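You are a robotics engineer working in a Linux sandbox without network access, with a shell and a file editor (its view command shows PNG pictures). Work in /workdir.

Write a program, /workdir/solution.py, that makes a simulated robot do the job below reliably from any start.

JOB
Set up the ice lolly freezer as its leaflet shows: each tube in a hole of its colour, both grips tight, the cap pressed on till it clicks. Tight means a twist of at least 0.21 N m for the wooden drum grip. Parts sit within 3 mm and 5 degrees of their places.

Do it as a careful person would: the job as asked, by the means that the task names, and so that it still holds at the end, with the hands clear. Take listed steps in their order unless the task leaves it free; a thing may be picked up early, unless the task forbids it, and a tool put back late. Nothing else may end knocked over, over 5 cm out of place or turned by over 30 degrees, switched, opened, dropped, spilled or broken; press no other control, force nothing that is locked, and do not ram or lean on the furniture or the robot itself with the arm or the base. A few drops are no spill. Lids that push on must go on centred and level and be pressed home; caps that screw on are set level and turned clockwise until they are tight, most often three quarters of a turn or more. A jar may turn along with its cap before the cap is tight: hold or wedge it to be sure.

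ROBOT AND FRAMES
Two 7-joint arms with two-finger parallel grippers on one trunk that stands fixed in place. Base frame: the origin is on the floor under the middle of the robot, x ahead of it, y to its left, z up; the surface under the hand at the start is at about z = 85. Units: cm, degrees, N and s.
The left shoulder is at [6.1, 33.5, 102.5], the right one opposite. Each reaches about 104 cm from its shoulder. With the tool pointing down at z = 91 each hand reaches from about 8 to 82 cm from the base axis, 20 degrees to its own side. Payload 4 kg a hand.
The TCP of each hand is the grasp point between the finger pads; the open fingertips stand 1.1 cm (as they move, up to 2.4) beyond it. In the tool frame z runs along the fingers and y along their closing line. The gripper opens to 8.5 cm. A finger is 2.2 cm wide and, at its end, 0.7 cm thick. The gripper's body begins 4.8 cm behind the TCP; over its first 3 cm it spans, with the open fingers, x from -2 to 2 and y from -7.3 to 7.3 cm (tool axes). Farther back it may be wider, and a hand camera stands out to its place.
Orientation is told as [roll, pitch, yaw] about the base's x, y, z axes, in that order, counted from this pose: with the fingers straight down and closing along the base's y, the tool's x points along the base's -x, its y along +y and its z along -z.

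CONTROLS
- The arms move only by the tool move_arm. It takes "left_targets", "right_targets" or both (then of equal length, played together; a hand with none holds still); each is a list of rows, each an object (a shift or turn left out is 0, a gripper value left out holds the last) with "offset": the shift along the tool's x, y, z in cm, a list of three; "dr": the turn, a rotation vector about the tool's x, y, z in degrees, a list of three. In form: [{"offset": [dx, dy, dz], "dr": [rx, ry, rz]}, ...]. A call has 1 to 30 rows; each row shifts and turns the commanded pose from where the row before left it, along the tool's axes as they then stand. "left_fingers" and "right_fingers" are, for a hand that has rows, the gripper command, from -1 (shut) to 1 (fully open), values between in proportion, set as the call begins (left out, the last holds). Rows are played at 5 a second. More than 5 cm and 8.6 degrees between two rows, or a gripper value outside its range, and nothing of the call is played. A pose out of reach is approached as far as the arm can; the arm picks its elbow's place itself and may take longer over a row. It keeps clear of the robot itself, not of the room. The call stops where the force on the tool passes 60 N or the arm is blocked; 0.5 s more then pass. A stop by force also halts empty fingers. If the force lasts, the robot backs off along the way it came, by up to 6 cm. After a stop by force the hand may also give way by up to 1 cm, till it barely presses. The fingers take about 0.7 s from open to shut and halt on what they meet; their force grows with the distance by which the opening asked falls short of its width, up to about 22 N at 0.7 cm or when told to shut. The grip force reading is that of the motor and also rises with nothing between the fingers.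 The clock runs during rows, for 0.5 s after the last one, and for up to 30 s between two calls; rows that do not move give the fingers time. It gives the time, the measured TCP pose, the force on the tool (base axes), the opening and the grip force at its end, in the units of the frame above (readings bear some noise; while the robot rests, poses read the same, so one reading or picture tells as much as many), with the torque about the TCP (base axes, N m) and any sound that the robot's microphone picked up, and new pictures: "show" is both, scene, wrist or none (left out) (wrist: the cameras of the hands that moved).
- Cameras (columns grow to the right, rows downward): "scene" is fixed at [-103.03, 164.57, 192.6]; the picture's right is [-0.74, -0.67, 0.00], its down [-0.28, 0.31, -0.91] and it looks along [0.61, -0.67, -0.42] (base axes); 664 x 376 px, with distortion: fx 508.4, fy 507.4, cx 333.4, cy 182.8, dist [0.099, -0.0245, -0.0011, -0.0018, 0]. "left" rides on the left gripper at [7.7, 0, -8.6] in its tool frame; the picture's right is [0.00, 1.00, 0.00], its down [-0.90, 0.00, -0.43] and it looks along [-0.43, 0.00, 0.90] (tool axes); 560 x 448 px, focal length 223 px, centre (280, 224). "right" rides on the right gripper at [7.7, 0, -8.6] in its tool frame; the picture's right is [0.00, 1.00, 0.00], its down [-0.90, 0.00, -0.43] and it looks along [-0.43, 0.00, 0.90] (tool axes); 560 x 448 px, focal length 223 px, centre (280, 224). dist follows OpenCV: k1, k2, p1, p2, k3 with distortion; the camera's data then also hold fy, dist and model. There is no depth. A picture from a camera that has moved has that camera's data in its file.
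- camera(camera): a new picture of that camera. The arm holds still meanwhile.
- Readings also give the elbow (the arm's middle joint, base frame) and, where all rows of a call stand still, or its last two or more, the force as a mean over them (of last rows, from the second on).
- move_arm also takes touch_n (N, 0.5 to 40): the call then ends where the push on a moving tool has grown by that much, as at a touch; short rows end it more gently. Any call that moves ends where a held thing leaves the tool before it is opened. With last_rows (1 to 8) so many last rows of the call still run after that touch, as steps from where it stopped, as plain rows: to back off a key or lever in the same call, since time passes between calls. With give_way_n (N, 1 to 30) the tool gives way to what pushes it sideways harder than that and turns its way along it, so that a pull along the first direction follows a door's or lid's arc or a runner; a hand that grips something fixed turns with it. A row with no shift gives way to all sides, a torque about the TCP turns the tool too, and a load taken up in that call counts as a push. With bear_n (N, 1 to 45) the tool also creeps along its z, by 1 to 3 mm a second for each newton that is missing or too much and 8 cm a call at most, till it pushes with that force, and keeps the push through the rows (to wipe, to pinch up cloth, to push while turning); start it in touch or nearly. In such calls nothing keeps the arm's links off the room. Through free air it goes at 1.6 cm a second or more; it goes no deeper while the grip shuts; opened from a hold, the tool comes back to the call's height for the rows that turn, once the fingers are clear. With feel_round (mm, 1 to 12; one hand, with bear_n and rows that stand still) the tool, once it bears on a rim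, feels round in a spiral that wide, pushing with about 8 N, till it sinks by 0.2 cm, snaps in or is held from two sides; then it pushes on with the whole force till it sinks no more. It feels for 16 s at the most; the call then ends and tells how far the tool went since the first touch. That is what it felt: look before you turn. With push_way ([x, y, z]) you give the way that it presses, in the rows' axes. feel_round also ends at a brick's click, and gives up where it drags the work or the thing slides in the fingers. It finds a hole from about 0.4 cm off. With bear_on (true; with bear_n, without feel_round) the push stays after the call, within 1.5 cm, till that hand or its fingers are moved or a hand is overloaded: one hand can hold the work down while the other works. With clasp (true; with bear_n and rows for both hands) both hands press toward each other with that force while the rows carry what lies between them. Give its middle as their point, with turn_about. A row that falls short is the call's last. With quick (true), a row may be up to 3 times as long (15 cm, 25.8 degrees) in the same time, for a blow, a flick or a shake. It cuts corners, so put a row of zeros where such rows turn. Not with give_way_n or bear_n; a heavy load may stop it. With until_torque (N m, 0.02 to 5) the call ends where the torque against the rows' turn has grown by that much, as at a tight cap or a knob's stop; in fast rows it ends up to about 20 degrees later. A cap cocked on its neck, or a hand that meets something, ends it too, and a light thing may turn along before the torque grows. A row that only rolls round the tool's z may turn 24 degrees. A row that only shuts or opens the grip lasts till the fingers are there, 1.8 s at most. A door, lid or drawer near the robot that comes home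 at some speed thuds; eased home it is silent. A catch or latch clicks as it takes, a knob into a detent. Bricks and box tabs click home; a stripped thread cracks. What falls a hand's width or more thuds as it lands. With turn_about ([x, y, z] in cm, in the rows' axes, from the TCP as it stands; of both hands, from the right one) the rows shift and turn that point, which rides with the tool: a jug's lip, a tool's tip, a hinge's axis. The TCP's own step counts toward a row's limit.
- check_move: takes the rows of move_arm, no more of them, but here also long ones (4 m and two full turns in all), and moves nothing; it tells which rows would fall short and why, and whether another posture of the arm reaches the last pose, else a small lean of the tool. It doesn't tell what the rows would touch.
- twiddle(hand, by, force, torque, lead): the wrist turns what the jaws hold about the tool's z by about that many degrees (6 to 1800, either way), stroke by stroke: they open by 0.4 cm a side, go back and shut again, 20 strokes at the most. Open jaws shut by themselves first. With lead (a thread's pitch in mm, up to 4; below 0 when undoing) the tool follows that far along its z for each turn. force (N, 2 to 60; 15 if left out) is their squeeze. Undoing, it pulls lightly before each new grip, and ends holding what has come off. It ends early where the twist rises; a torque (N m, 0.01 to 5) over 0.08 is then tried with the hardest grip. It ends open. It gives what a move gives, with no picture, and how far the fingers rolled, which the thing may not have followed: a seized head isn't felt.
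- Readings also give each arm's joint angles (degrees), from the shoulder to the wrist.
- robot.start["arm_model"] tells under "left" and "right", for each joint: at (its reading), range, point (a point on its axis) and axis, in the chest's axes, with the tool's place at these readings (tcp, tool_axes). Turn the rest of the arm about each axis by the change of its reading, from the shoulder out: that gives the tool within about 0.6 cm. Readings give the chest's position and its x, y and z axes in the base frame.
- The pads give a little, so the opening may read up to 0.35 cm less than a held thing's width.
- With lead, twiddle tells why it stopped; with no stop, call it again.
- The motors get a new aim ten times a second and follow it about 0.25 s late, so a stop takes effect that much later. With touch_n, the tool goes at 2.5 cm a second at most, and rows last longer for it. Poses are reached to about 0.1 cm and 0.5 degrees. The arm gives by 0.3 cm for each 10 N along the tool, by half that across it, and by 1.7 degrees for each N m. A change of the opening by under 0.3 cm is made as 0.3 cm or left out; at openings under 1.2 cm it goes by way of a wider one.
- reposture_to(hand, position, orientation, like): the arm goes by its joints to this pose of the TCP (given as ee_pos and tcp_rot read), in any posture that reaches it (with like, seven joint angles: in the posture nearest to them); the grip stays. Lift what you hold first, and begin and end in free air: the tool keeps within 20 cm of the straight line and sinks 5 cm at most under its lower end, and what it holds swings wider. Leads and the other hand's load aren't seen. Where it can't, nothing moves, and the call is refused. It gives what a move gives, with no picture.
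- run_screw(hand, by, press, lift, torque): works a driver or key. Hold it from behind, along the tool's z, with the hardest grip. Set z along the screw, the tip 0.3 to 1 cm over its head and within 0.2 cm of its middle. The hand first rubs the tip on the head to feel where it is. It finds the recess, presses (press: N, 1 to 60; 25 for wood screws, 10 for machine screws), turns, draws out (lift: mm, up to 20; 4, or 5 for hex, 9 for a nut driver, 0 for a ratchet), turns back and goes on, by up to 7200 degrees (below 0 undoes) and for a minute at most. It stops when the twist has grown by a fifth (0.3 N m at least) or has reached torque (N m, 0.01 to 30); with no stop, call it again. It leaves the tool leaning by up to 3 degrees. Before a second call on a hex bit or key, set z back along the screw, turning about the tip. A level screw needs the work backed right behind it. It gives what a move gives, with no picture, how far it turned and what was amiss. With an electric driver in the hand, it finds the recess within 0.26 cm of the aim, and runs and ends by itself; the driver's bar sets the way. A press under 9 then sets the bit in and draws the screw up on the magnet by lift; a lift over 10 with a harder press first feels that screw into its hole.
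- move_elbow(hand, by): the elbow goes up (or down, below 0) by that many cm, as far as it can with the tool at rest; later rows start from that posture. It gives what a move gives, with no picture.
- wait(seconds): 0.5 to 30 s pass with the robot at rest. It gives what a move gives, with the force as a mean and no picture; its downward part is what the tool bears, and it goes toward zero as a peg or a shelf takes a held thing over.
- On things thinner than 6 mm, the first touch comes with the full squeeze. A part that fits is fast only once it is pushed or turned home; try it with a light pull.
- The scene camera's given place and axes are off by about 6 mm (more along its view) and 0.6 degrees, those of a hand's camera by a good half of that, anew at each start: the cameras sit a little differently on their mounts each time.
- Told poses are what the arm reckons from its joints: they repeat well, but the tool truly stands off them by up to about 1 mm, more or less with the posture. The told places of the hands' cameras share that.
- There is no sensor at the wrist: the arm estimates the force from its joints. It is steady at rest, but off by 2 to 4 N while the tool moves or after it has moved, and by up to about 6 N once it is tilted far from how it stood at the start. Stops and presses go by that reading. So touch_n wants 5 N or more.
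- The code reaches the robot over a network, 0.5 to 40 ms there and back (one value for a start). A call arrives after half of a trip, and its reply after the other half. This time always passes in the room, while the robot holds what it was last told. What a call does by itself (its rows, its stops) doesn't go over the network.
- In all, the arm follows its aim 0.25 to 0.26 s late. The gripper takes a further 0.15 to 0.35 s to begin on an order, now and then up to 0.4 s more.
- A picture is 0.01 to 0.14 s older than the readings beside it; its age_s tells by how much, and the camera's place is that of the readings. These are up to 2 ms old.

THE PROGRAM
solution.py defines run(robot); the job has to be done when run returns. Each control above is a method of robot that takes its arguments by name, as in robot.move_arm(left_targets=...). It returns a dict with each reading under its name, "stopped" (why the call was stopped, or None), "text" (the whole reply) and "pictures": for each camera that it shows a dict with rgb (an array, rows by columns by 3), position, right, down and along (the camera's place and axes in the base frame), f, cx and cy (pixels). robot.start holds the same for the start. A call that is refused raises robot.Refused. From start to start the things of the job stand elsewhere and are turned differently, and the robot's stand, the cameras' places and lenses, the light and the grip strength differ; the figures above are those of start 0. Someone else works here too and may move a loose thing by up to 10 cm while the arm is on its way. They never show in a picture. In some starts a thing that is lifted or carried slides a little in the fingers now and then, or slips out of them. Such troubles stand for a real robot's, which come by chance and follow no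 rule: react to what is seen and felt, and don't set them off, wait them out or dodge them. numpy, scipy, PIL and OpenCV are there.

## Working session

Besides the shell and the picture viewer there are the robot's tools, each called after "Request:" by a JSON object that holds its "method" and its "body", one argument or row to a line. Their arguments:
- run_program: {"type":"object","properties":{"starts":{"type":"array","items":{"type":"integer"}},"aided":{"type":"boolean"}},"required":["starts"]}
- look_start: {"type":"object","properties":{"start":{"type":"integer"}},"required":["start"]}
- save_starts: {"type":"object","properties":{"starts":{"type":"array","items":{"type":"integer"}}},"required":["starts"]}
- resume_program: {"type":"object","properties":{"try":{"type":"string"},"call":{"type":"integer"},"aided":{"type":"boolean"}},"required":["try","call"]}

Start 0 reads:
time: 0.0
left_ee_pos: [44.32, 12.45, 112.14]
left_tcp_rot: [0.0, -0.1, 0.1]
left_contact_force: [0.0, 0.0, 0.0]
left_torque: [0.0, 0.0, 0.0]
left_gripper_width: 8.51
left_finger_force: 0.0
left_joint angles: [11.1, 18.5, -25.4, 72.2, 7.9, 90.9, 144.7]
left_elbow: [18.9, 31.1, 142.5]
right_ee_pos: [34.57, -14.89, 119.87]
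right_tcp_rot: [0.0, 0.1, 0.0]
right_contact_force: [0.0, 0.0, 0.0]
right_torque: [0.0, 0.0, 0.0]
right_gripper_width: 8.51
right_finger_force: 0.0
right_joint angles: [31.8, 4.2, -0.3, 74.1, 0.0, 101.8, 147.8]
right_elbow: [8.89, -31.8, 144.39]
chest position: [0.01, -0.01, 102.49]
chest axes: [[1.0, 0.0004, 0.0], [-0.0004, 1.0, 0.0], [0.0, 0.0, 1.0]]
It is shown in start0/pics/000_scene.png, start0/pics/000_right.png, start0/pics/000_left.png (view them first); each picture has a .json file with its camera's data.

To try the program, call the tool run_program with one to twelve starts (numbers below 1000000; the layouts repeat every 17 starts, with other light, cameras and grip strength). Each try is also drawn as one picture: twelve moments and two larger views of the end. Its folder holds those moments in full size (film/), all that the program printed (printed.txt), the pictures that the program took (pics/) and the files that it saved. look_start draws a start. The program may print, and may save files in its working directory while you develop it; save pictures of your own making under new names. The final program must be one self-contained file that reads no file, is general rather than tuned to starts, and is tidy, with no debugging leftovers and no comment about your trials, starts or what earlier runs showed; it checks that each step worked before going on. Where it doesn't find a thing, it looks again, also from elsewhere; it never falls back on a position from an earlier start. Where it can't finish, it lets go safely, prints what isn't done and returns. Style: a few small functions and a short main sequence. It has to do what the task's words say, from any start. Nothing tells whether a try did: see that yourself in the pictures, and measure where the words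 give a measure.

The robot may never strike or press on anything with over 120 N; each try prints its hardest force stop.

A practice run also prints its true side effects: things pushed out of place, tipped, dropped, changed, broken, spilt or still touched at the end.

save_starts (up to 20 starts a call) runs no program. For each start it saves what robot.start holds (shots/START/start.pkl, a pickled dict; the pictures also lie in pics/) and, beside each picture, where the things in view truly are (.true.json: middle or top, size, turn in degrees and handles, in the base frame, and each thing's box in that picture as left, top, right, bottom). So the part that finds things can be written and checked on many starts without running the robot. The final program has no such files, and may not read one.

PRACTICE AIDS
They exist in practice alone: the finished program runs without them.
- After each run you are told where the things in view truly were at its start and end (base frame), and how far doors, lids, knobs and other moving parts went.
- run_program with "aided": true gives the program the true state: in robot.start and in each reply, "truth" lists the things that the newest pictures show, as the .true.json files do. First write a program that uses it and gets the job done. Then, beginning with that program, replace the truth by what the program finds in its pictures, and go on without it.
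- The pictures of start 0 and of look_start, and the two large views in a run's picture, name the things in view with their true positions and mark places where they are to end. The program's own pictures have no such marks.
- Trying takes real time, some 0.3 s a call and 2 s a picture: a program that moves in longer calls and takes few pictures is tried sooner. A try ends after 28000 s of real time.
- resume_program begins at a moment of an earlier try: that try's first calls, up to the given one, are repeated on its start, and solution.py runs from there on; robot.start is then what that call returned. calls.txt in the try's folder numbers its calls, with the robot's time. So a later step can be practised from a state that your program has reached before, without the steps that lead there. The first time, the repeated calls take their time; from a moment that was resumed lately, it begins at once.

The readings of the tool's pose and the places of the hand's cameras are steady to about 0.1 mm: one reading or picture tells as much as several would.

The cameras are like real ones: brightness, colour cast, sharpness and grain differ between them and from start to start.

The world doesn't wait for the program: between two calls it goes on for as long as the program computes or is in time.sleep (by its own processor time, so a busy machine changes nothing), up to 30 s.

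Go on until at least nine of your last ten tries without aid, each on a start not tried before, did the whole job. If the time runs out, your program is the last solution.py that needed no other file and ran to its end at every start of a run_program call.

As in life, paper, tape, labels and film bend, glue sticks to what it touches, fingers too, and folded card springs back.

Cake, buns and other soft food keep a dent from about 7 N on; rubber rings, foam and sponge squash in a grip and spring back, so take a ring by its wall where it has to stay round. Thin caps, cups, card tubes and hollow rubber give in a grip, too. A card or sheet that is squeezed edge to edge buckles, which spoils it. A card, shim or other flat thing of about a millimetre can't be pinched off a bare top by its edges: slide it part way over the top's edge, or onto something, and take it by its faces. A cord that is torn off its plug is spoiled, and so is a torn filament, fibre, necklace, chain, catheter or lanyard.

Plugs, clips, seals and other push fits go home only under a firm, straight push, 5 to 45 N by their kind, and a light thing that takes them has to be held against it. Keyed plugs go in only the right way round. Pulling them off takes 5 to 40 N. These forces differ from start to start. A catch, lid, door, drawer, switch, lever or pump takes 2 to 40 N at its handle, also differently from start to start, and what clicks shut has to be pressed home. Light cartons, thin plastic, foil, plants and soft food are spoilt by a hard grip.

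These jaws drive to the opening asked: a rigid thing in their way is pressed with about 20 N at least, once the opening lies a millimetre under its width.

```bash
cd /workdir; ls -laR . | head -50; cat start0/pics/*.json; nproc; python3 -c "import cv2, scipy, numpy; print(cv2.__version__, scipy.__version__, numpy.__version__)"
```

```text
.:
total 16
drwxr-xr-x  4 agent agent 4096 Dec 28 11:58 .
drwxr-xr-x 22 root  root  4096 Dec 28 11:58 ..
drwxr-xr-x  2 agent agent 4096 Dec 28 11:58 pics
drwxr-xr-x  3 agent agent 4096 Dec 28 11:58 start0

./pics:
total 8
drwxr-xr-x 2 agent agent 4096 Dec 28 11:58 .
drwxr-xr-x 4 agent agent 4096 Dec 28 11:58 ..

./start0:
total 12
drwxr-xr-x 3 agent agent 4096 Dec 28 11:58 .
drwxr-xr-x 4 agent agent 4096 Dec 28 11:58 ..
drwxr-xr-x 2 agent agent 4096 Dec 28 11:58 pics

./start0/pics:
total 1200
drwxr-xr-x 2 agent agent   4096 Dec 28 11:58 .
drwxr-xr-x 3 agent agent   4096 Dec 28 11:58 ..
-rw-r--r-- 1 agent agent    193 Jan  1  1970 000_left.json
-rw-r--r-- 1 agent agent 349215 Jan  1  1970 000_left.png
-rw-r--r-- 1 agent agent    192 Jan  1  1970 000_right.json
-rw-r--r-- 1 agent agent 418693 Jan  1  1970 000_right.png
-rw-r--r-- 1 agent agent    276 Jan  1  1970 000_scene.json
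-rw-r--r-- 1 agent agent 430625 Jan  1  1970 000_scene.png
{"position": [36.6, 12.43, 120.72], "right": [-0.0025, 1.0, -0.0001], "down": [0.9017, 0.0023, 0.4322], "along": [0.4322, 0.0009, -0.9017], "f": 222.9, "cx": 280.0, "cy": 224.0, "age_s": 0.108}{"position": [26.86, -14.93, 128.5], "right": [-0.0011, 1.0, -0.001], "down": [0.903, 0.0014, 0.4297], "along": [0.4297, -0.0004, -0.903], "f": 222.9, "cx": 280.0, "cy": 224.0, "age_s": 0.105}{"position": [-103.03, 164.57, 192.6], "right": [-0.7436, -0.6686, 0.0], "down": [-0.2825, 0.3142, -0.9063], "along": [0.606, -0.674, -0.4226], "f": 508.4, "cx": 333.4, "cy": 182.8, "fy": 507.4, "dist": [0.099, -0.0245, -0.0011, -0.0018, 0], "model": "radial", "age_s": 0.119}2
4.12.0 1.16.1 2.3.5
```

View /workdir/start0/pics/000_scene.png

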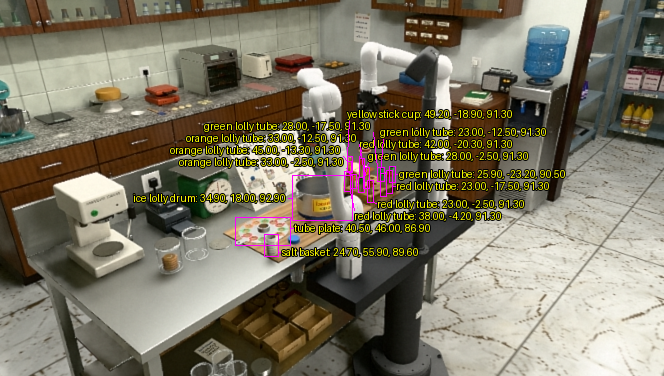

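View /workdir/start0/pics/000_right.png

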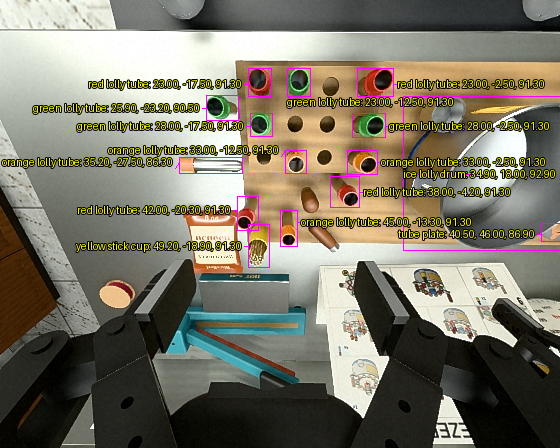

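View /workdir/start0/pics/000_left.png

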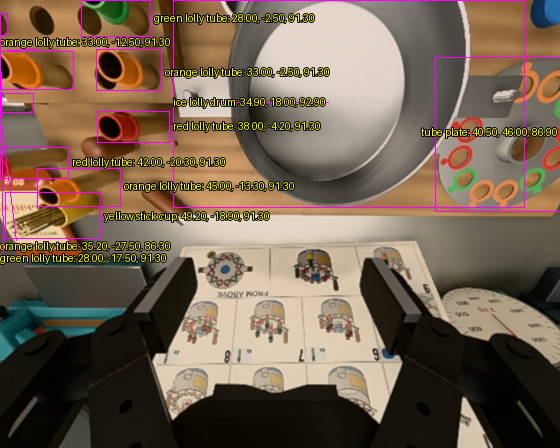

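Request:
{"method": "save_starts", "body": {
  "starts": [0,1,2,3,4,5,6,7,8,9,10,11,12,13,14,15,16]
}}

```text
shots/0: start.pkl, pics/000_scene.true.json, pics/000_right.true.json, pics/000_left.true.json
shots/1: start.pkl, pics/000_scene.true.json, pics/000_right.true.json, pics/000_left.true.json
shots/2: start.pkl, pics/000_scene.true.json, pics/000_right.true.json, pics/000_left.true.json
shots/3: start.pkl, pics/000_scene.true.json, pics/000_right.true.json, pics/000_left.true.json
shots/4: start.pkl, pics/000_scene.true.json, pics/000_right.true.json, pics/000_left.true.json
shots/5: start.pkl, pics/000_scene.true.json, pics/000_right.true.json, pics/000_left.true.json
shots/6: start.pkl, pics/000_scene.true.json, pics/000_right.true.json, pics/000_left.true.json
shots/7: start.pkl, pics/000_scene.true.json, pics/000_right.true.json, pics/000_left.true.json
shots/8: start.pkl, pics/000_scene.true.json, pics/000_right.true.json, pics/000_left.true.json
shots/9: start.pkl, pics/000_scene.true.json, pics/000_right.true.json, pics/000_left.true.json
shots/10: start.pkl, pics/000_scene.true.json, pics/000_right.true.json, pics/000_left.true.json
shots/11: start.pkl, pics/000_scene.true.json, pics/000_right.true.json, pics/000_left.true.json
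shots/12: start.pkl, pics/000_scene.true.json, pics/000_right.true.json, pics/000_left.true.json
shots/13: start.pkl, pics/000_scene.true.json, pics/000_right.true.json, pics/000_left.true.json
shots/14: start.pkl, pics/000_scene.true.json, pics/000_right.true.json, pics/000_left.true.json
shots/15: start.pkl, pics/000_scene.true.json, pics/000_right.true.json, pics/000_left.true.json
shots/16: start.pkl, pics/000_scene.true.json, pics/000_right.true.json, pics/000_left.true.json
```

Request:
{"method": "look_start", "body": {
  "start": 1
}}

```text
time: 0.0
left_ee_pos: [39.81, 23.05, 114.4]
left_tcp_rot: [0.0, -0.1, 0.0]
left_contact_force: [0.0, 0.0, 0.0]
left_torque: [0.0, 0.0, 0.0]
left_gripper_width: 8.52
left_finger_force: 0.0
left_joint angles: [-41.9, 23.2, -87.4, 81.5, 23.4, 96.7, 137.6]
left_elbow: [17.09, 44.6, 141.41]
right_ee_pos: [42.33, -17.84, 113.16]
right_tcp_rot: [0.0, -0.1, 0.2]
right_contact_force: [0.0, 0.0, 0.0]
right_torque: [0.0, 0.0, 0.0]
right_gripper_width: 8.52
right_finger_force: 0.0
right_joint angles: [-4.3, 13.6, -35.6, 77.8, 7.9, 90.9, 149.7]
right_elbow: [15.51, -34.39, 143.5]
chest position: [0.01, -0.01, 102.48]
chest axes: [[1.0, 0.0004, 0.0], [-0.0004, 1.0, 0.0], [0.0, 0.0, 1.0]]
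pictures: runs/002_start1/pics/000_scene.png, runs/002_start1/pics/000_right.png, runs/002_start1/pics/000_left.png
```

```bash
cd /workdir; ls -R shots/0; for f in shots/0/pics/*.true.json; do echo $f; cat $f; echo; done; python3 -c "
import pickle
s=pickle.load(open('shots/0/start.pkl','rb'))
for k,v in s.items():
    if k!='pictures': print(k,v)
print({k:{a:(b if a!='rgb' else b.shape) for a,b in v.items()} for k,v in s['pictures'].items()})
"
```

```text
shots/0:
pics
start.pkl

shots/0/pics:
000_left.json
000_left.png
000_left.true.json
000_right.json
000_right.png
000_right.true.json
000_scene.json
000_scene.png
000_scene.true.json
shots/0/pics/000_left.true.json
{"time_s": 0.0, "things": [{"name": "ice lolly drum", "centre": [34.9, 18.0, 92.9], "size": [29.2, 21.4, 14.2], "yaw": -90.0, "tilt": 0, "foot_top_z": [85.8, 100.0], "box": [173, 0, 524, 207]}, {"name": "tube plate", "centre": [40.5, 46.0, 86.9], "size": [29.0, 20.6, 2.3], "yaw": -90.0, "tilt": 0, "foot_top_z": [85.8, 88.1], "box": [435, 57, 560, 211]}, {"name": "red lolly tube", "centre": [23.0, -2.5, 91.3], "size": [3.0, 3.0, 11.0], "yaw": -90.0, "tilt": 0, "foot_top_z": [85.8, 96.8]}, {"name": "green lolly tube", "centre": [28.0, -2.5, 91.3], "size": [3.0, 3.0, 11.0], "yaw": -90.0, "tilt": 0, "foot_top_z": [85.8, 96.8], "box": [81, 0, 150, 36]}, {"name": "orange lolly tube", "centre": [33.0, -2.5, 91.3], "size": [3.0, 3.0, 11.0], "yaw": -90.0, "tilt": 0, "foot_top_z": [85.8, 96.8], "box": [96, 49, 161, 90]}, {"name": "orange lolly tube", "centre": [45.0, -13.3, 91.3], "size": [3.0, 3.0, 11.0], "yaw": -94.0, "tilt": 0, "foot_top_z": [85.8, 96.8], "box": [37, 168, 120, 206]}, {"name": "green lolly tube", "centre": [25.9, -23.2, 90.5], "size": [3.0, 3.0, 11.0], "yaw": -41.0, "tilt": 0, "foot_top_z": [85.0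, 96.0]}, {"name": "red lolly tube", "centre": [38.0, -4.2, 91.3], "size": [3.0, 3.0, 11.0], "yaw": -137.0, "tilt": 0, "foot_top_z": [85.8, 96.8], "box": [97, 111, 169, 142]}, {"name": "red lolly tube", "centre": [42.0, -20.3, 91.3], "size": [3.0, 3.0, 11.0], "yaw": -124.0, "tilt": 0, "foot_top_z": [85.8, 96.8], "box": [0, 147, 68, 178]}, {"name": "green lolly tube", "centre": [23.0, -12.5, 91.3], "size": [3.0, 3.0, 11.0], "yaw": 73.0, "tilt": 0, "foot_top_z": [85.8, 96.8]}, {"name": "orange lolly tube", "centre": [33.0, -12.5, 91.3], "size": [3.0, 3.0, 11.0], "yaw": -90.0, "tilt": 0, "foot_top_z": [85.8, 96.8], "box": [0, 51, 73, 89]}, {"name": "orange lolly tube", "centre": [35.2, -27.5, 86.3], "size": [3.0, 3.0, 11.0], "yaw": 179.0, "tilt": 87, "foot_top_z": [84.2, 88.4], "box": [0, 93, 33, 112]}, {"name": "green lolly tube", "centre": [28.0, -17.5, 91.3], "size": [3.0, 3.0, 11.0], "yaw": -90.0, "tilt": 0, "foot_top_z": [85.8, 96.8], "box": [0, 13, 7, 35]}, {"name": "red lolly tube", "centre": [23.0, -17.5, 91.3], "size": [3.0, 3.0, 11.0], "yaw": -90.0, "tilt": 0, "foot_top_z": [85.8, 96.8]}, {"name": "salt basket", "centre": [24.7, 55.9, 89.6], "size": [5.0, 5.0, 7.7], "yaw": -176.0, "tilt": 0, "foot_top_z": [85.8, 93.5]}, {"name": "yellow stick cup", "centre": [49.2, -18.9, 91.3], "size": [3.8, 3.8, 11.0], "yaw": 37.0, "tilt": 0, "foot_top_z": [85.8, 96.8], "box": [5, 192, 100, 238]}]}
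shots/0/pics/000_right.true.json
{"time_s": 0.0, "things": [{"name": "ice lolly drum", "centre": [34.9, 18.0, 92.9], "size": [29.2, 21.4, 14.2], "yaw": -90.0, "tilt": 0, "foot_top_z": [85.8, 100.0], "box": [403, 96, 560, 250]}, {"name": "tube plate", "centre": [40.5, 46.0, 86.9], "size": [29.0, 20.6, 2.3], "yaw": -90.0, "tilt": 0, "foot_top_z": [85.8, 88.1], "box": [541, 223, 560, 241]}, {"name": "red lolly tube", "centre": [23.0, -2.5, 91.3], "size": [3.0, 3.0, 11.0], "yaw": -90.0, "tilt": 0, "foot_top_z": [85.8, 96.8], "box": [357, 68, 393, 96]}, {"name": "green lolly tube", "centre": [28.0, -2.5, 91.3], "size": [3.0, 3.0, 11.0], "yaw": -90.0, "tilt": 0, "foot_top_z": [85.8, 96.8], "box": [352, 113, 385, 137]}, {"name": "orange lolly tube", "centre": [33.0, -2.5, 91.3], "size": [3.0, 3.0, 11.0], "yaw": -90.0, "tilt": 0, "foot_top_z": [85.8, 96.8], "box": [347, 150, 377, 174]}, {"name": "orange lolly tube", "centre": [45.0, -13.3, 91.3], "size": [3.0, 3.0, 11.0], "yaw": -94.0, "tilt": 0, "foot_top_z": [85.8, 96.8], "box": [280, 210, 297, 246]}, {"name": "green lolly tube", "centre": [25.9, -23.2, 90.5], "size": [3.0, 3.0, 11.0], "yaw": -41.0, "tilt": 0, "foot_top_z": [85.0, 96.0], "box": [206, 95, 238, 120]}, {"name": "red lolly tube", "centre": [38.0, -4.2, 91.3], "size": [3.0, 3.0, 11.0], "yaw": -137.0, "tilt": 0, "foot_top_z": [85.8, 96.8], "box": [330, 176, 359, 207]}, {"name": "red lolly tube", "centre": [42.0, -20.3, 91.3], "size": [3.0, 3.0, 11.0], "yaw": -124.0, "tilt": 0, "foot_top_z": [85.8, 96.8], "box": [237, 196, 258, 230]}, {"name": "green lolly tube", "centre": [23.0, -12.5, 91.3], "size": [3.0, 3.0, 11.0], "yaw": 73.0, "tilt": 0, "foot_top_z": [85.8, 96.8], "box": [287, 68, 310, 96]}, {"name": "orange lolly tube", "centre": [33.0, -12.5, 91.3], "size": [3.0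, 3.0, 11.0], "yaw": -90.0, "tilt": 0, "foot_top_z": [85.8, 96.8], "box": [285, 150, 306, 173]}, {"name": "orange lolly tube", "centre": [35.2, -27.5, 86.3], "size": [3.0, 3.0, 11.0], "yaw": 179.0, "tilt": 87, "foot_top_z": [84.2, 88.4], "box": [179, 157, 242, 173]}, {"name": "green lolly tube", "centre": [28.0, -17.5, 91.3], "size": [3.0, 3.0, 11.0], "yaw": -90.0, "tilt": 0, "foot_top_z": [85.8, 96.8], "box": [250, 113, 272, 136]}, {"name": "red lolly tube", "centre": [23.0, -17.5, 91.3], "size": [3.0, 3.0, 11.0], "yaw": -90.0, "tilt": 0, "foot_top_z": [85.8, 96.8], "box": [248, 68, 271, 96]}, {"name": "salt basket", "centre": [24.7, 55.9, 89.6], "size": [5.0, 5.0, 7.7], "yaw": -176.0, "tilt": 0, "foot_top_z": [85.8, 93.5]}, {"name": "yellow stick cup", "centre": [49.2, -18.9, 91.3], "size": [3.8, 3.8, 11.0], "yaw": 37.0, "tilt": 0, "foot_top_z": [85.8, 96.8], "box": [248, 224, 269, 267]}]}
shots/0/pics/000_scene.true.json
{"time_s": 0.0, "things": [{"name": "ice lolly drum", "centre": [34.9, 18.0, 92.9], "size": [29.2, 21.4, 14.2], "yaw": -90.0, "tilt": 0, "foot_top_z": [85.8, 100.0], "box": [292, 175, 352, 220]}, {"name": "tube plate", "centre": [40.5, 46.0, 86.9], "size": [29.0, 20.6, 2.3], "yaw": -90.0, "tilt": 0, "foot_top_z": [85.8, 88.1], "box": [235, 217, 290, 245]}, {"name": "red lolly tube", "centre": [23.0, -2.5, 91.3], "size": [3.0, 3.0, 11.0], "yaw": -90.0, "tilt": 0, "foot_top_z": [85.8, 96.8], "box": [367, 180, 373, 202]}, {"name": "green lolly tube", "centre": [28.0, -2.5, 91.3], "size": [3.0, 3.0, 11.0], "yaw": -90.0, "tilt": 0, "foot_top_z": [85.8, 96.8], "box": [358, 177, 364, 192]}, {"name": "orange lolly tube", "centre": [33.0, -2.5, 91.3], "size": [3.0, 3.0, 11.0], "yaw": -90.0, "tilt": 0, "foot_top_z": [85.8, 96.8], "box": [350, 174, 356, 188]}, {"name":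 "orange lolly tube", "centre": [45.0, -13.3, 91.3], "size": [3.0, 3.0, 11.0], "yaw": -94.0, "tilt": 0, "foot_top_z": [85.8, 96.8], "box": [347, 161, 351, 172]}, {"name": "green lolly tube", "centre": [25.9, -23.2, 90.5], "size": [3.0, 3.0, 11.0], "yaw": -41.0, "tilt": 0, "foot_top_z": [85.0, 96.0], "box": [389, 166, 395, 182]}, {"name": "red lolly tube", "centre": [38.0, -4.2, 91.3], "size": [3.0, 3.0, 11.0], "yaw": -137.0, "tilt": 0, "foot_top_z": [85.8, 96.8], "box": [344, 171, 350, 191]}, {"name": "red lolly tube", "centre": [42.0, -20.3, 91.3], "size": [3.0, 3.0, 11.0], "yaw": -124.0, "tilt": 0, "foot_top_z": [85.8, 96.8], "box": [359, 158, 364, 177]}, {"name": "green lolly tube", "centre": [23.0, -12.5, 91.3], "size": [3.0, 3.0, 11.0], "yaw": 73.0, "tilt": 0, "foot_top_z": [85.8, 96.8], "box": [380, 173, 386, 196]}, {"name": "orange lolly tube", "centre": [33.0, -12.5, 91.3], "size": [3.0, 3.0, 11.0], "yaw": -90.0, "tilt": 0, "foot_top_z": [85.8, 96.8], "box": [363, 167, 369, 188]}, {"name": "orange lolly tube", "centre": [35.2, -27.5, 86.3], "size": [3.0, 3.0, 11.0], "yaw": 179.0, "tilt": 87, "foot_top_z": [84.2, 88.4]}, {"name": "green lolly tube", "centre": [28.0, -17.5, 91.3], "size": [3.0, 3.0, 11.0], "yaw": -90.0, "tilt": 0, "foot_top_z": [85.8, 96.8], "box": [377, 167, 384, 181]}, {"name": "red lolly tube", "centre": [23.0, -17.5, 91.3], "size": [3.0, 3.0, 11.0], "yaw": -90.0, "tilt": 0, "foot_top_z": [85.8, 96.8], "box": [386, 170, 392, 193]}, {"name": "salt basket", "centre": [24.7, 55.9, 89.6], "size": [5.0, 5.0, 7.7], "yaw": -176.0, "tilt": 0, "foot_top_z": [85.8, 93.5], "box": [264, 234, 278, 256]}, {"name": "yellow stick cup", "centre": [49.2, -18.9, 91.3], "size": [3.8, 3.8, 11.0], "yaw": 37.0, "tilt": 0, "foot_top_z": [85.8, 96.8], "box": [347, 156,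 352, 172]}]}
stopped None
text time: 0.0
left_ee_pos: [44.32, 12.45, 112.14]
left_tcp_rot: [0.0, -0.1, 0.1]
left_contact_force: [0.0, 0.0, 0.0]
left_torque: [0.0, 0.0, 0.0]
left_gripper_width: 8.51
left_finger_force: 0.0
left_joint angles: [11.1, 18.5, -25.4, 72.2, 7.9, 90.9, 144.7]
left_elbow: [18.9, 31.1, 142.5]
right_ee_pos: [34.57, -14.89, 119.87]
right_tcp_rot: [0.0, 0.1, 0.0]
right_contact_force: [0.0, 0.0, 0.0]
right_torque: [0.0, 0.0, 0.0]
right_gripper_width: 8.51
right_finger_force: 0.0
right_joint angles: [31.8, 4.2, -0.3, 74.1, 0.0, 101.8, 147.8]
right_elbow: [8.89, -31.8, 144.39]
chest position: [0.01, -0.01, 102.49]
chest axes: [[1.0, 0.0004, 0.0], [-0.0004, 1.0, 0.0], [0.0, 0.0, 1.0]]
time 0.0
left_ee_pos [44.32, 12.45, 112.14]
left_tcp_rot [0.0, -0.1, 0.1]
left_contact_force [0.0, 0.0, 0.0]
left_torque [0.0, 0.0, 0.0]
left_gripper_width 8.51
left_finger_force 0.0
left_joint angles [11.1, 18.5, -25.4, 72.2, 7.9, 90.9, 144.7]
left_elbow [18.9, 31.1, 142.5]
right_ee_pos [34.57, -14.89, 119.87]
right_tcp_rot [0.0, 0.1, 0.0]
right_contact_force [0.0, 0.0, 0.0]
right_torque [0.0, 0.0, 0.0]
right_gripper_width 8.51
right_finger_force 0.0
right_joint angles [31.8, 4.2, -0.3, 74.1, 0.0, 101.8, 147.8]
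right_elbow [8.89, -31.8, 144.39]
chest position [0.01, -0.01, 102.49]
chest axes [[1.0, 0.0004, 0.0], [-0.0004, 1.0, 0.0], [0.0, 0.0, 1.0]]
arm_model {'left': {'at': [11.08, 18.49, -25.39, 72.21, 7.87, 90.89, 144.75], 'range': [[-175.0, 175.0], [-126.0, 126.0], [-175.0, 175.0], [2.0, 145.0], [-175.0, 175.0], [-117.0, 117.0], [-175.0, 175.0]], 'point': [[6.0, 33.0, -12.84], [6.1, 33.53, 0.0], [12.77, 32.87, 19.95], [18.96, 31.07, 39.99], [35.62, 18.55, 40.43], [44.27, 12.43, 40.61], [44.29, 12.42, 23.87]], 'axis': [[0.0, 0.0, -1.0], [0.1922, 0.9813, 0.0], [0.3112, -0.061, 0.9484], [0.5727, 0.8084, -0.136], [0.8172, -0.5761, 0.017], [0.5762, 0.8173, 0.0009], [0.0018, -0.0001, -1.0]], 'slides': [False, False, False, False, False, False, False], 'tcp': [44.32, 12.41, 9.66], 'tool_axes': [[-1.0, -0.0013, -0.0018], [-0.0013, 1.0, -0.0001], [0.0018, -0.0001, -1.0]]}, 'right': {'at': [31.84, 4.21, -0.33, 74.09, 0.02, 101.77, 147.84], 'range': [[-175.0, 175.0], [-126.0, 126.0], [-175.0, 175.0], [2.0, 145.0], [-175.0, 175.0], [-117.0, 117.0], [-175.0, 175.0]], 'point': [[6.0, -33.0, -12.84], [6.28, -33.46, 0.0], [7.93, -33.18, 20.98], [8.91, -31.83, 41.96], [25.84, -20.42, 46.19], [34.62, -14.89, 48.34], [34.59, -14.88, 31.59]], 'axis': [[0.0, 0.0, 1.0], [-0.5276, 0.8495, 0.0], [-0.0624, -0.0387, -0.9973], [-0.5324, 0.8465, 0.0004], [-0.829, -0.5213, -0.2028], [-0.5323, 0.8465, 0.0], [0.0011, 0.0007, 1.0]], 'slides': [False, False, False, False, False, False, False], 'tcp': [34.57, -14.89, 17.39], 'tool_axes': [[-1.0, 0.0, 0.0011], [0.0, 1.0, -0.0007], [-0.0011, -0.0007, -1.0]]}}
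{'scene': {'position': array([-103.03,  164.57,  192.6 ]), 'right': array([-0.7436, -0.6686,  0.    ]), 'down': array([-0.2825,  0.3142, -0.9063]), 'along': array([ 0.606 , -0.674 , -0.4226]), 'f': 508.4, 'cx': 333.4, 'cy': 182.8, 'fy': 507.4, 'dist': array([ 0.099 , -0.0245, -0.0011, -0.0018,  0.    ]), 'model': 'radial', 'age_s': 0.119, 'rgb': (376, 664, 3)}, 'right': {'position': array([ 26.86, -14.93, 128.5 ]), 'right': array([-0.0011,  1.    , -0.001 ]), 'down': array([0.903 , 0.0014, 0.4297]), 'along': array([ 4.297e-01, -4.000e-04, -9.030e-01]), 'f': 222.9, 'cx': 280.0, 'cy': 224.0, 'age_s': 0.105, 'rgb': (448, 560, 3)}, 'left': {'position': array([ 36.6 ,  12.43, 120.72]), 'right': array([-2.5e-03,  1.0e+00, -1.0e-04]), 'down': array([0.9017, 0.0023, 0.4322]), 'along': array([ 4.322e-01,  9.000e-04, -9.017e-01]), 'f': 222.9, 'cx': 280.0, 'cy': 224.0, 'age_s': 0.108, 'rgb': (448, 560, 3)}}
```

View /workdir/runs/002_start1/pics/000_scene.png

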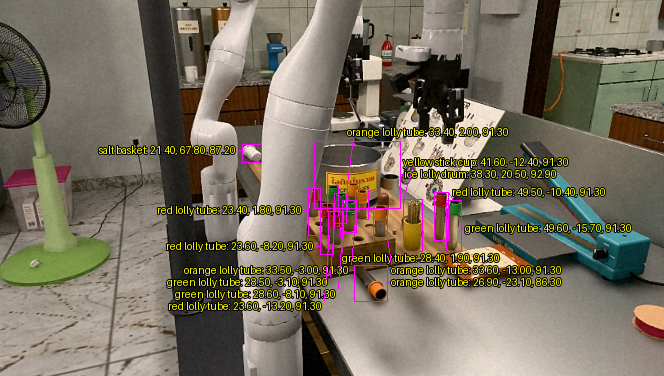

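```bash
cd /workdir; mkdir -p v; python3 -c "
import cv2,numpy as np
for cam in ['left','right','scene']:
    ims=[cv2.imread(f'shots/{i}/pics/000_{cam}.png') for i in range(17)]
    print([im.shape for im in ims])
    for k in range(0,17,6):
        sub=[cv2.resize(im,(ims[0].shape[1],ims[0].shape[0])) for im in ims[k:k+6]]
        while len(sub)<6: sub.append(np.zeros_like(sub[0]))
        cv2.imwrite(f'v/{cam}_{k}.png',np.vstack([np.hstack(sub[:3]),np.hstack(sub[3:])]))
"
python3 - <<'E'
import json
for i in range(17):
    d={}
    for c in ['left','right','scene']:
        for t in json.load(open(f'/workdir/shots/{i}/pics/000_{c}.true.json'))['things']:
            d[(t['name'],tuple(t['centre']))]=t
    print('start',i, len(d))
    for k in sorted(d):
        t=d[k]; print('  ',t['name'],t['centre'],t['size'] if 'lolly tube' not in t['name'] else '',t['yaw'],t['tilt'], {a:b for a,b in t.items() if a not in ('name','centre','size','yaw','tilt','box','foot_top_z')} or '') if i<4 or 'lolly tube' not in t['name'] else None
E
```

```text
[(448, 560, 3), (448, 560, 3), (448, 560, 3), (448, 560, 3), (448, 560, 3), (448, 560, 3), (448, 560, 3), (448, 560, 3), (448, 560, 3), (448, 560, 3), (448, 560, 3), (448, 560, 3), (448, 560, 3), (448, 560, 3), (448, 560, 3), (448, 560, 3), (448, 560, 3)]
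[(448, 560, 3), (448, 560, 3), (448, 560, 3), (448, 560, 3), (448, 560, 3), (448, 560, 3), (448, 560, 3), (448, 560, 3), (448, 560, 3), (448, 560, 3), (448, 560, 3), (448, 560, 3), (448, 560, 3), (448, 560, 3), (448, 560, 3), (448, 560, 3), (448, 560, 3)]
[(376, 664, 3), (376, 664, 3), (376, 664, 3), (376, 664, 3), (376, 664, 3), (376, 664, 3), (376, 664, 3), (376, 664, 3), (376, 664, 3), (376, 664, 3), (376, 664, 3), (376, 664, 3), (376, 664, 3), (376, 664, 3), (376, 664, 3), (376, 664, 3), (376, 664, 3)]
start 0 16
   green lolly tube [23.0, -12.5, 91.3]  73.0 0 
   green lolly tube [25.9, -23.2, 90.5]  -41.0 0 
   green lolly tube [28.0, -17.5, 91.3]  -90.0 0 
   green lolly tube [28.0, -2.5, 91.3]  -90.0 0 
   ice lolly drum [34.9, 18.0, 92.9] [29.2, 21.4, 14.2] -90.0 0 
   orange lolly tube [33.0, -12.5, 91.3]  -90.0 0 
   orange lolly tube [33.0, -2.5, 91.3]  -90.0 0 
   orange lolly tube [35.2, -27.5, 86.3]  179.0 87 
   orange lolly tube [45.0, -13.3, 91.3]  -94.0 0 
   red lolly tube [23.0, -17.5, 91.3]  -90.0 0 
   red lolly tube [23.0, -2.5, 91.3]  -90.0 0 
   red lolly tube [38.0, -4.2, 91.3]  -137.0 0 
   red lolly tube [42.0, -20.3, 91.3]  -124.0 0 
   salt basket [24.7, 55.9, 89.6] [5.0, 5.0, 7.7] -176.0 0 
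   tube plate [40.5, 46.0, 86.9] [29.0, 20.6, 2.3] -90.0 0 
   yellow stick cup [49.2, -18.9, 91.3] [3.8, 3.8, 11.0] 37.0 0 
start 1 16
   green lolly tube [28.4, 1.9, 91.3]  -89.0 0 
   green lolly tube [28.5, -3.1, 91.3]  -89.0 0 
   green lolly tube [28.6, -8.1, 91.3]  -89.0 0 
   green lolly tube [49.6, -15.7, 91.3]  168.0 0 
   ice lolly drum [38.3, 20.5, 92.9] [29.2, 21.4, 14.2] 14.0 0 
   orange lolly tube [26.9, -23.1, 86.3]  -10.0 87 
   orange lolly tube [33.4, 2.0, 91.3]  -89.0 0 
   orange lolly tube [33.5, -3.0, 91.3]  -89.0 0 
   orange lolly tube [33.6, -13.0, 91.3]  -89.0 0 
   red lolly tube [23.4, 1.8, 91.3]  -89.0 0 
   red lolly tube [23.6, -13.2, 91.3]  -89.0 0 
   red lolly tube [23.6, -8.2, 91.3]  -89.0 0 
   red lolly tube [49.5, -10.4, 91.3]  75.0 0 
   salt basket [21.4, 67.8, 87.2] [5.0, 5.0, 7.7] -6.0 84 
   tube plate [40.3, 50.6, 86.9] [29.0, 20.6, 2.3] -89.0 0 
   yellow stick cup [41.6, -12.4, 91.3] [3.8, 3.8, 11.0] -89.0 0 
start 2 16
   green lolly tube [16.8, -30.6, 86.1]  -57.0 90 
   green lolly tube [28.0, -17.5, 91.3]  -90.0 0 
   green lolly tube [28.0, -7.5, 91.3]  -90.0 0 
   green lolly tube [28.9, -32.3, 86.3]  157.0 87 
   ice lolly drum [34.9, 13.0, 92.9] [29.2, 21.4, 14.2] -90.0 0 
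   orange lolly tube [37.0, -16.6, 91.3]  127.0 0 
   orange lolly tube [37.2, -23.4, 91.3]  -110.0 0 
   orange lolly tube [38.7, -7.7, 91.3]  58.0 0 
   orange lolly tube [50.9, -18.7, 91.3]  -90.0 0 
   red lolly tube [23.0, -22.5, 91.3]  -90.0 0 
   red lolly tube [23.0, -17.5, 91.3]  -90.0 0 
   red lolly tube [23.0, -12.5, 91.3]  -90.0 0 
   red lolly tube [23.0, -7.5, 91.3]  -90.0 0 
   salt basket [23.7, 45.0, 89.6] [5.0, 5.0, 7.7] -90.0 0 
   tube plate [41.8, 47.0, 86.9] [29.0, 20.6, 2.3] 96.0 0 
   yellow stick cup [43.9, -24.2, 91.3] [3.8, 3.8, 11.0] -9.0 0 
start 3 16
   green lolly tube [34.0, -13.3, 91.3]  -90.0 0 
   green lolly tube [34.0, -8.3, 91.3]  -90.0 0 
   green lolly tube [34.0, -3.3, 91.3]  -90.0 0 
   green lolly tube [34.0, 1.7, 91.3]  -90.0 0 
   ice lolly drum [41.0, 22.1, 92.9] [29.2, 21.4, 14.2] -90.0 0 
   orange lolly tube [39.0, -3.4, 91.3]  -90.0 0 
   orange lolly tube [39.0, 1.6, 91.3]  -90.0 0 
   orange lolly tube [50.8, -13.9, 91.3]  -82.0 0 
   orange lolly tube [53.0, -8.3, 91.3]  16.0 0 
   red lolly tube [29.0, -13.3, 91.3]  -90.0 0 
   red lolly tube [29.0, -8.3, 91.3]  -90.0 0 
   red lolly tube [29.0, -3.3, 91.3]  -90.0 0 
   red lolly tube [29.0, 1.7, 91.3]  -90.0 0 
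   salt basket [33.4, 66.2, 87.3] [5.0, 5.0, 7.7] -25.0 84 
   tube plate [49.6, 57.0, 86.9] [29.0, 20.6, 2.3] -1.0 0 
   yellow stick cup [56.2, -14.2, 91.3] [3.8, 3.8, 11.0] -80.0 0 
start 4 16
   ice lolly drum [34.9, 18.0, 92.9] [29.2, 21.4, 14.2] -90.0 0 
   salt basket [23.7, 50.0, 89.6] [5.0, 5.0, 7.7] -90.0 0 
   tube plate [40.5, 46.0, 86.9] [29.0, 20.6, 2.3] -90.0 0 
   yellow stick cup [38.9, -13.9, 91.3] [3.8, 3.8, 11.0] -41.0 0 
start 5 16
   ice lolly drum [34.9, 18.0, 92.9] [29.2, 21.4, 14.2] -90.0 0 
   salt basket [23.7, 50.0, 89.6] [5.0, 5.0, 7.7] -90.0 0 
   tube plate [40.5, 46.0, 86.9] [29.0, 20.6, 2.3] -90.0 0 
   yellow stick cup [41.8, -20.0, 91.3] [3.8, 3.8, 11.0] 25.0 0 
start 6 16
   ice lolly drum [39.9, 8.0, 92.9] [29.2, 21.4, 14.2] -90.0 0 
   salt basket [28.7, 40.0, 89.6] [5.0, 5.0, 7.7] -90.0 0 
   tube plate [45.5, 36.0, 86.9] [29.0, 20.6, 2.3] -90.0 0 
   yellow stick cup [49.2, -28.7, 91.3] [3.8, 3.8, 11.0] -13.0 0 
start 7 16
   ice lolly drum [34.9, 18.0, 92.9] [29.2, 21.4, 14.2] -90.0 0 
   salt basket [24.8, 56.2, 89.6] [5.0, 5.0, 7.7] 91.0 0 
   tube plate [40.5, 46.0, 86.9] [29.0, 20.6, 2.3] -90.0 0 
   yellow stick cup [50.8, -12.3, 91.3] [3.8, 3.8, 11.0] 172.0 0 
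start 8 16
   ice lolly drum [39.9, 8.0, 92.9] [29.2, 21.4, 14.2] -90.0 0 
   salt basket [27.0, 47.6, 89.6] [5.0, 5.0, 7.7] -178.0 0 
   tube plate [45.5, 36.0, 86.9] [29.0, 20.6, 2.3] -90.0 0 
   yellow stick cup [44.8, -24.0, 91.3] [3.8, 3.8, 11.0] 0.0 0 
start 9 16
   ice lolly drum [34.9, 28.0, 92.9] [29.2, 21.4, 14.2] -90.0 0 
   salt basket [20.7, 66.8, 89.6] [5.0, 5.0, 7.7] -95.0 0 
   tube plate [40.5, 56.0, 86.9] [29.0, 20.6, 2.3] -90.0 0 
   yellow stick cup [41.0, -7.0, 91.3] [3.8, 3.8, 11.0] -90.0 0 
start 10 16
   ice lolly drum [34.9, 18.0, 92.9] [29.2, 21.4, 14.2] -90.0 0 
   salt basket [25.8, 53.7, 89.6] [5.0, 5.0, 7.7] 19.0 0 
   tube plate [40.5, 46.0, 86.9] [29.0, 20.6, 2.3] -90.0 0 
   yellow stick cup [41.0, -17.0, 91.3] [3.8, 3.8, 11.0] -90.0 0 
start 11 16
   ice lolly drum [34.9, 23.0, 92.9] [29.2, 21.4, 14.2] -90.0 0 
   salt basket [25.2, 59.2, 89.6] [5.0, 5.0, 7.7] -156.0 0 
   tube plate [40.5, 51.0, 86.9] [29.0, 20.6, 2.3] -90.0 0 
   yellow stick cup [38.7, -10.5, 91.3] [3.8, 3.8, 11.0] 31.0 0 
start 12 16
   ice lolly drum [34.9, 23.0, 92.9] [29.2, 21.4, 14.2] -90.0 0 
   salt basket [23.7, 55.0, 89.6] [5.0, 5.0, 7.7] -90.0 0 
   tube plate [40.5, 51.0, 86.9] [29.0, 20.6, 2.3] -90.0 0 
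   yellow stick cup [40.6, -10.1, 91.3] [3.8, 3.8, 11.0] 94.0 0 
start 13 16
   ice lolly drum [39.9, 13.0, 92.9] [29.2, 21.4, 14.2] -90.0 0 
   salt basket [30.8, 50.4, 89.6] [5.0, 5.0, 7.7] -16.0 0 
   tube plate [45.5, 41.0, 86.9] [29.0, 20.6, 2.3] -90.0 0 
   yellow stick cup [47.8, -20.5, 91.3] [3.8, 3.8, 11.0] 10.0 0 
start 14 16
   ice lolly drum [46.7, 14.8, 92.9] [29.2, 21.4, 14.2] -178.0 0 
   salt basket [34.9, 52.7, 89.6] [5.0, 5.0, 7.7] 39.0 0 
   tube plate [50.5, 46.0, 86.9] [29.0, 20.6, 2.3] -90.0 0 
   yellow stick cup [51.0, -17.0, 91.3] [3.8, 3.8, 11.0] -90.0 0 
start 15 16
   ice lolly drum [44.9, 23.0, 92.9] [29.2, 21.4, 14.2] -90.0 0 
   salt basket [33.7, 55.0, 89.6] [5.0, 5.0, 7.7] -90.0 0 
   tube plate [50.5, 51.0, 86.9] [29.0, 20.6, 2.3] -90.0 0 
   yellow stick cup [49.3, -15.3, 91.3] [3.8, 3.8, 11.0] 91.0 0 
start 16 16
   ice lolly drum [34.9, 28.0, 92.9] [29.2, 21.4, 14.2] -90.0 0 
   salt basket [24.8, 64.2, 89.6] [5.0, 5.0, 7.7] -78.0 0 
   tube plate [40.3, 59.5, 86.9] [29.0, 20.6, 2.3] -86.0 0 
   yellow stick cup [40.8, -11.6, 91.3] [3.8, 3.8, 11.0] -51.0 0 
```

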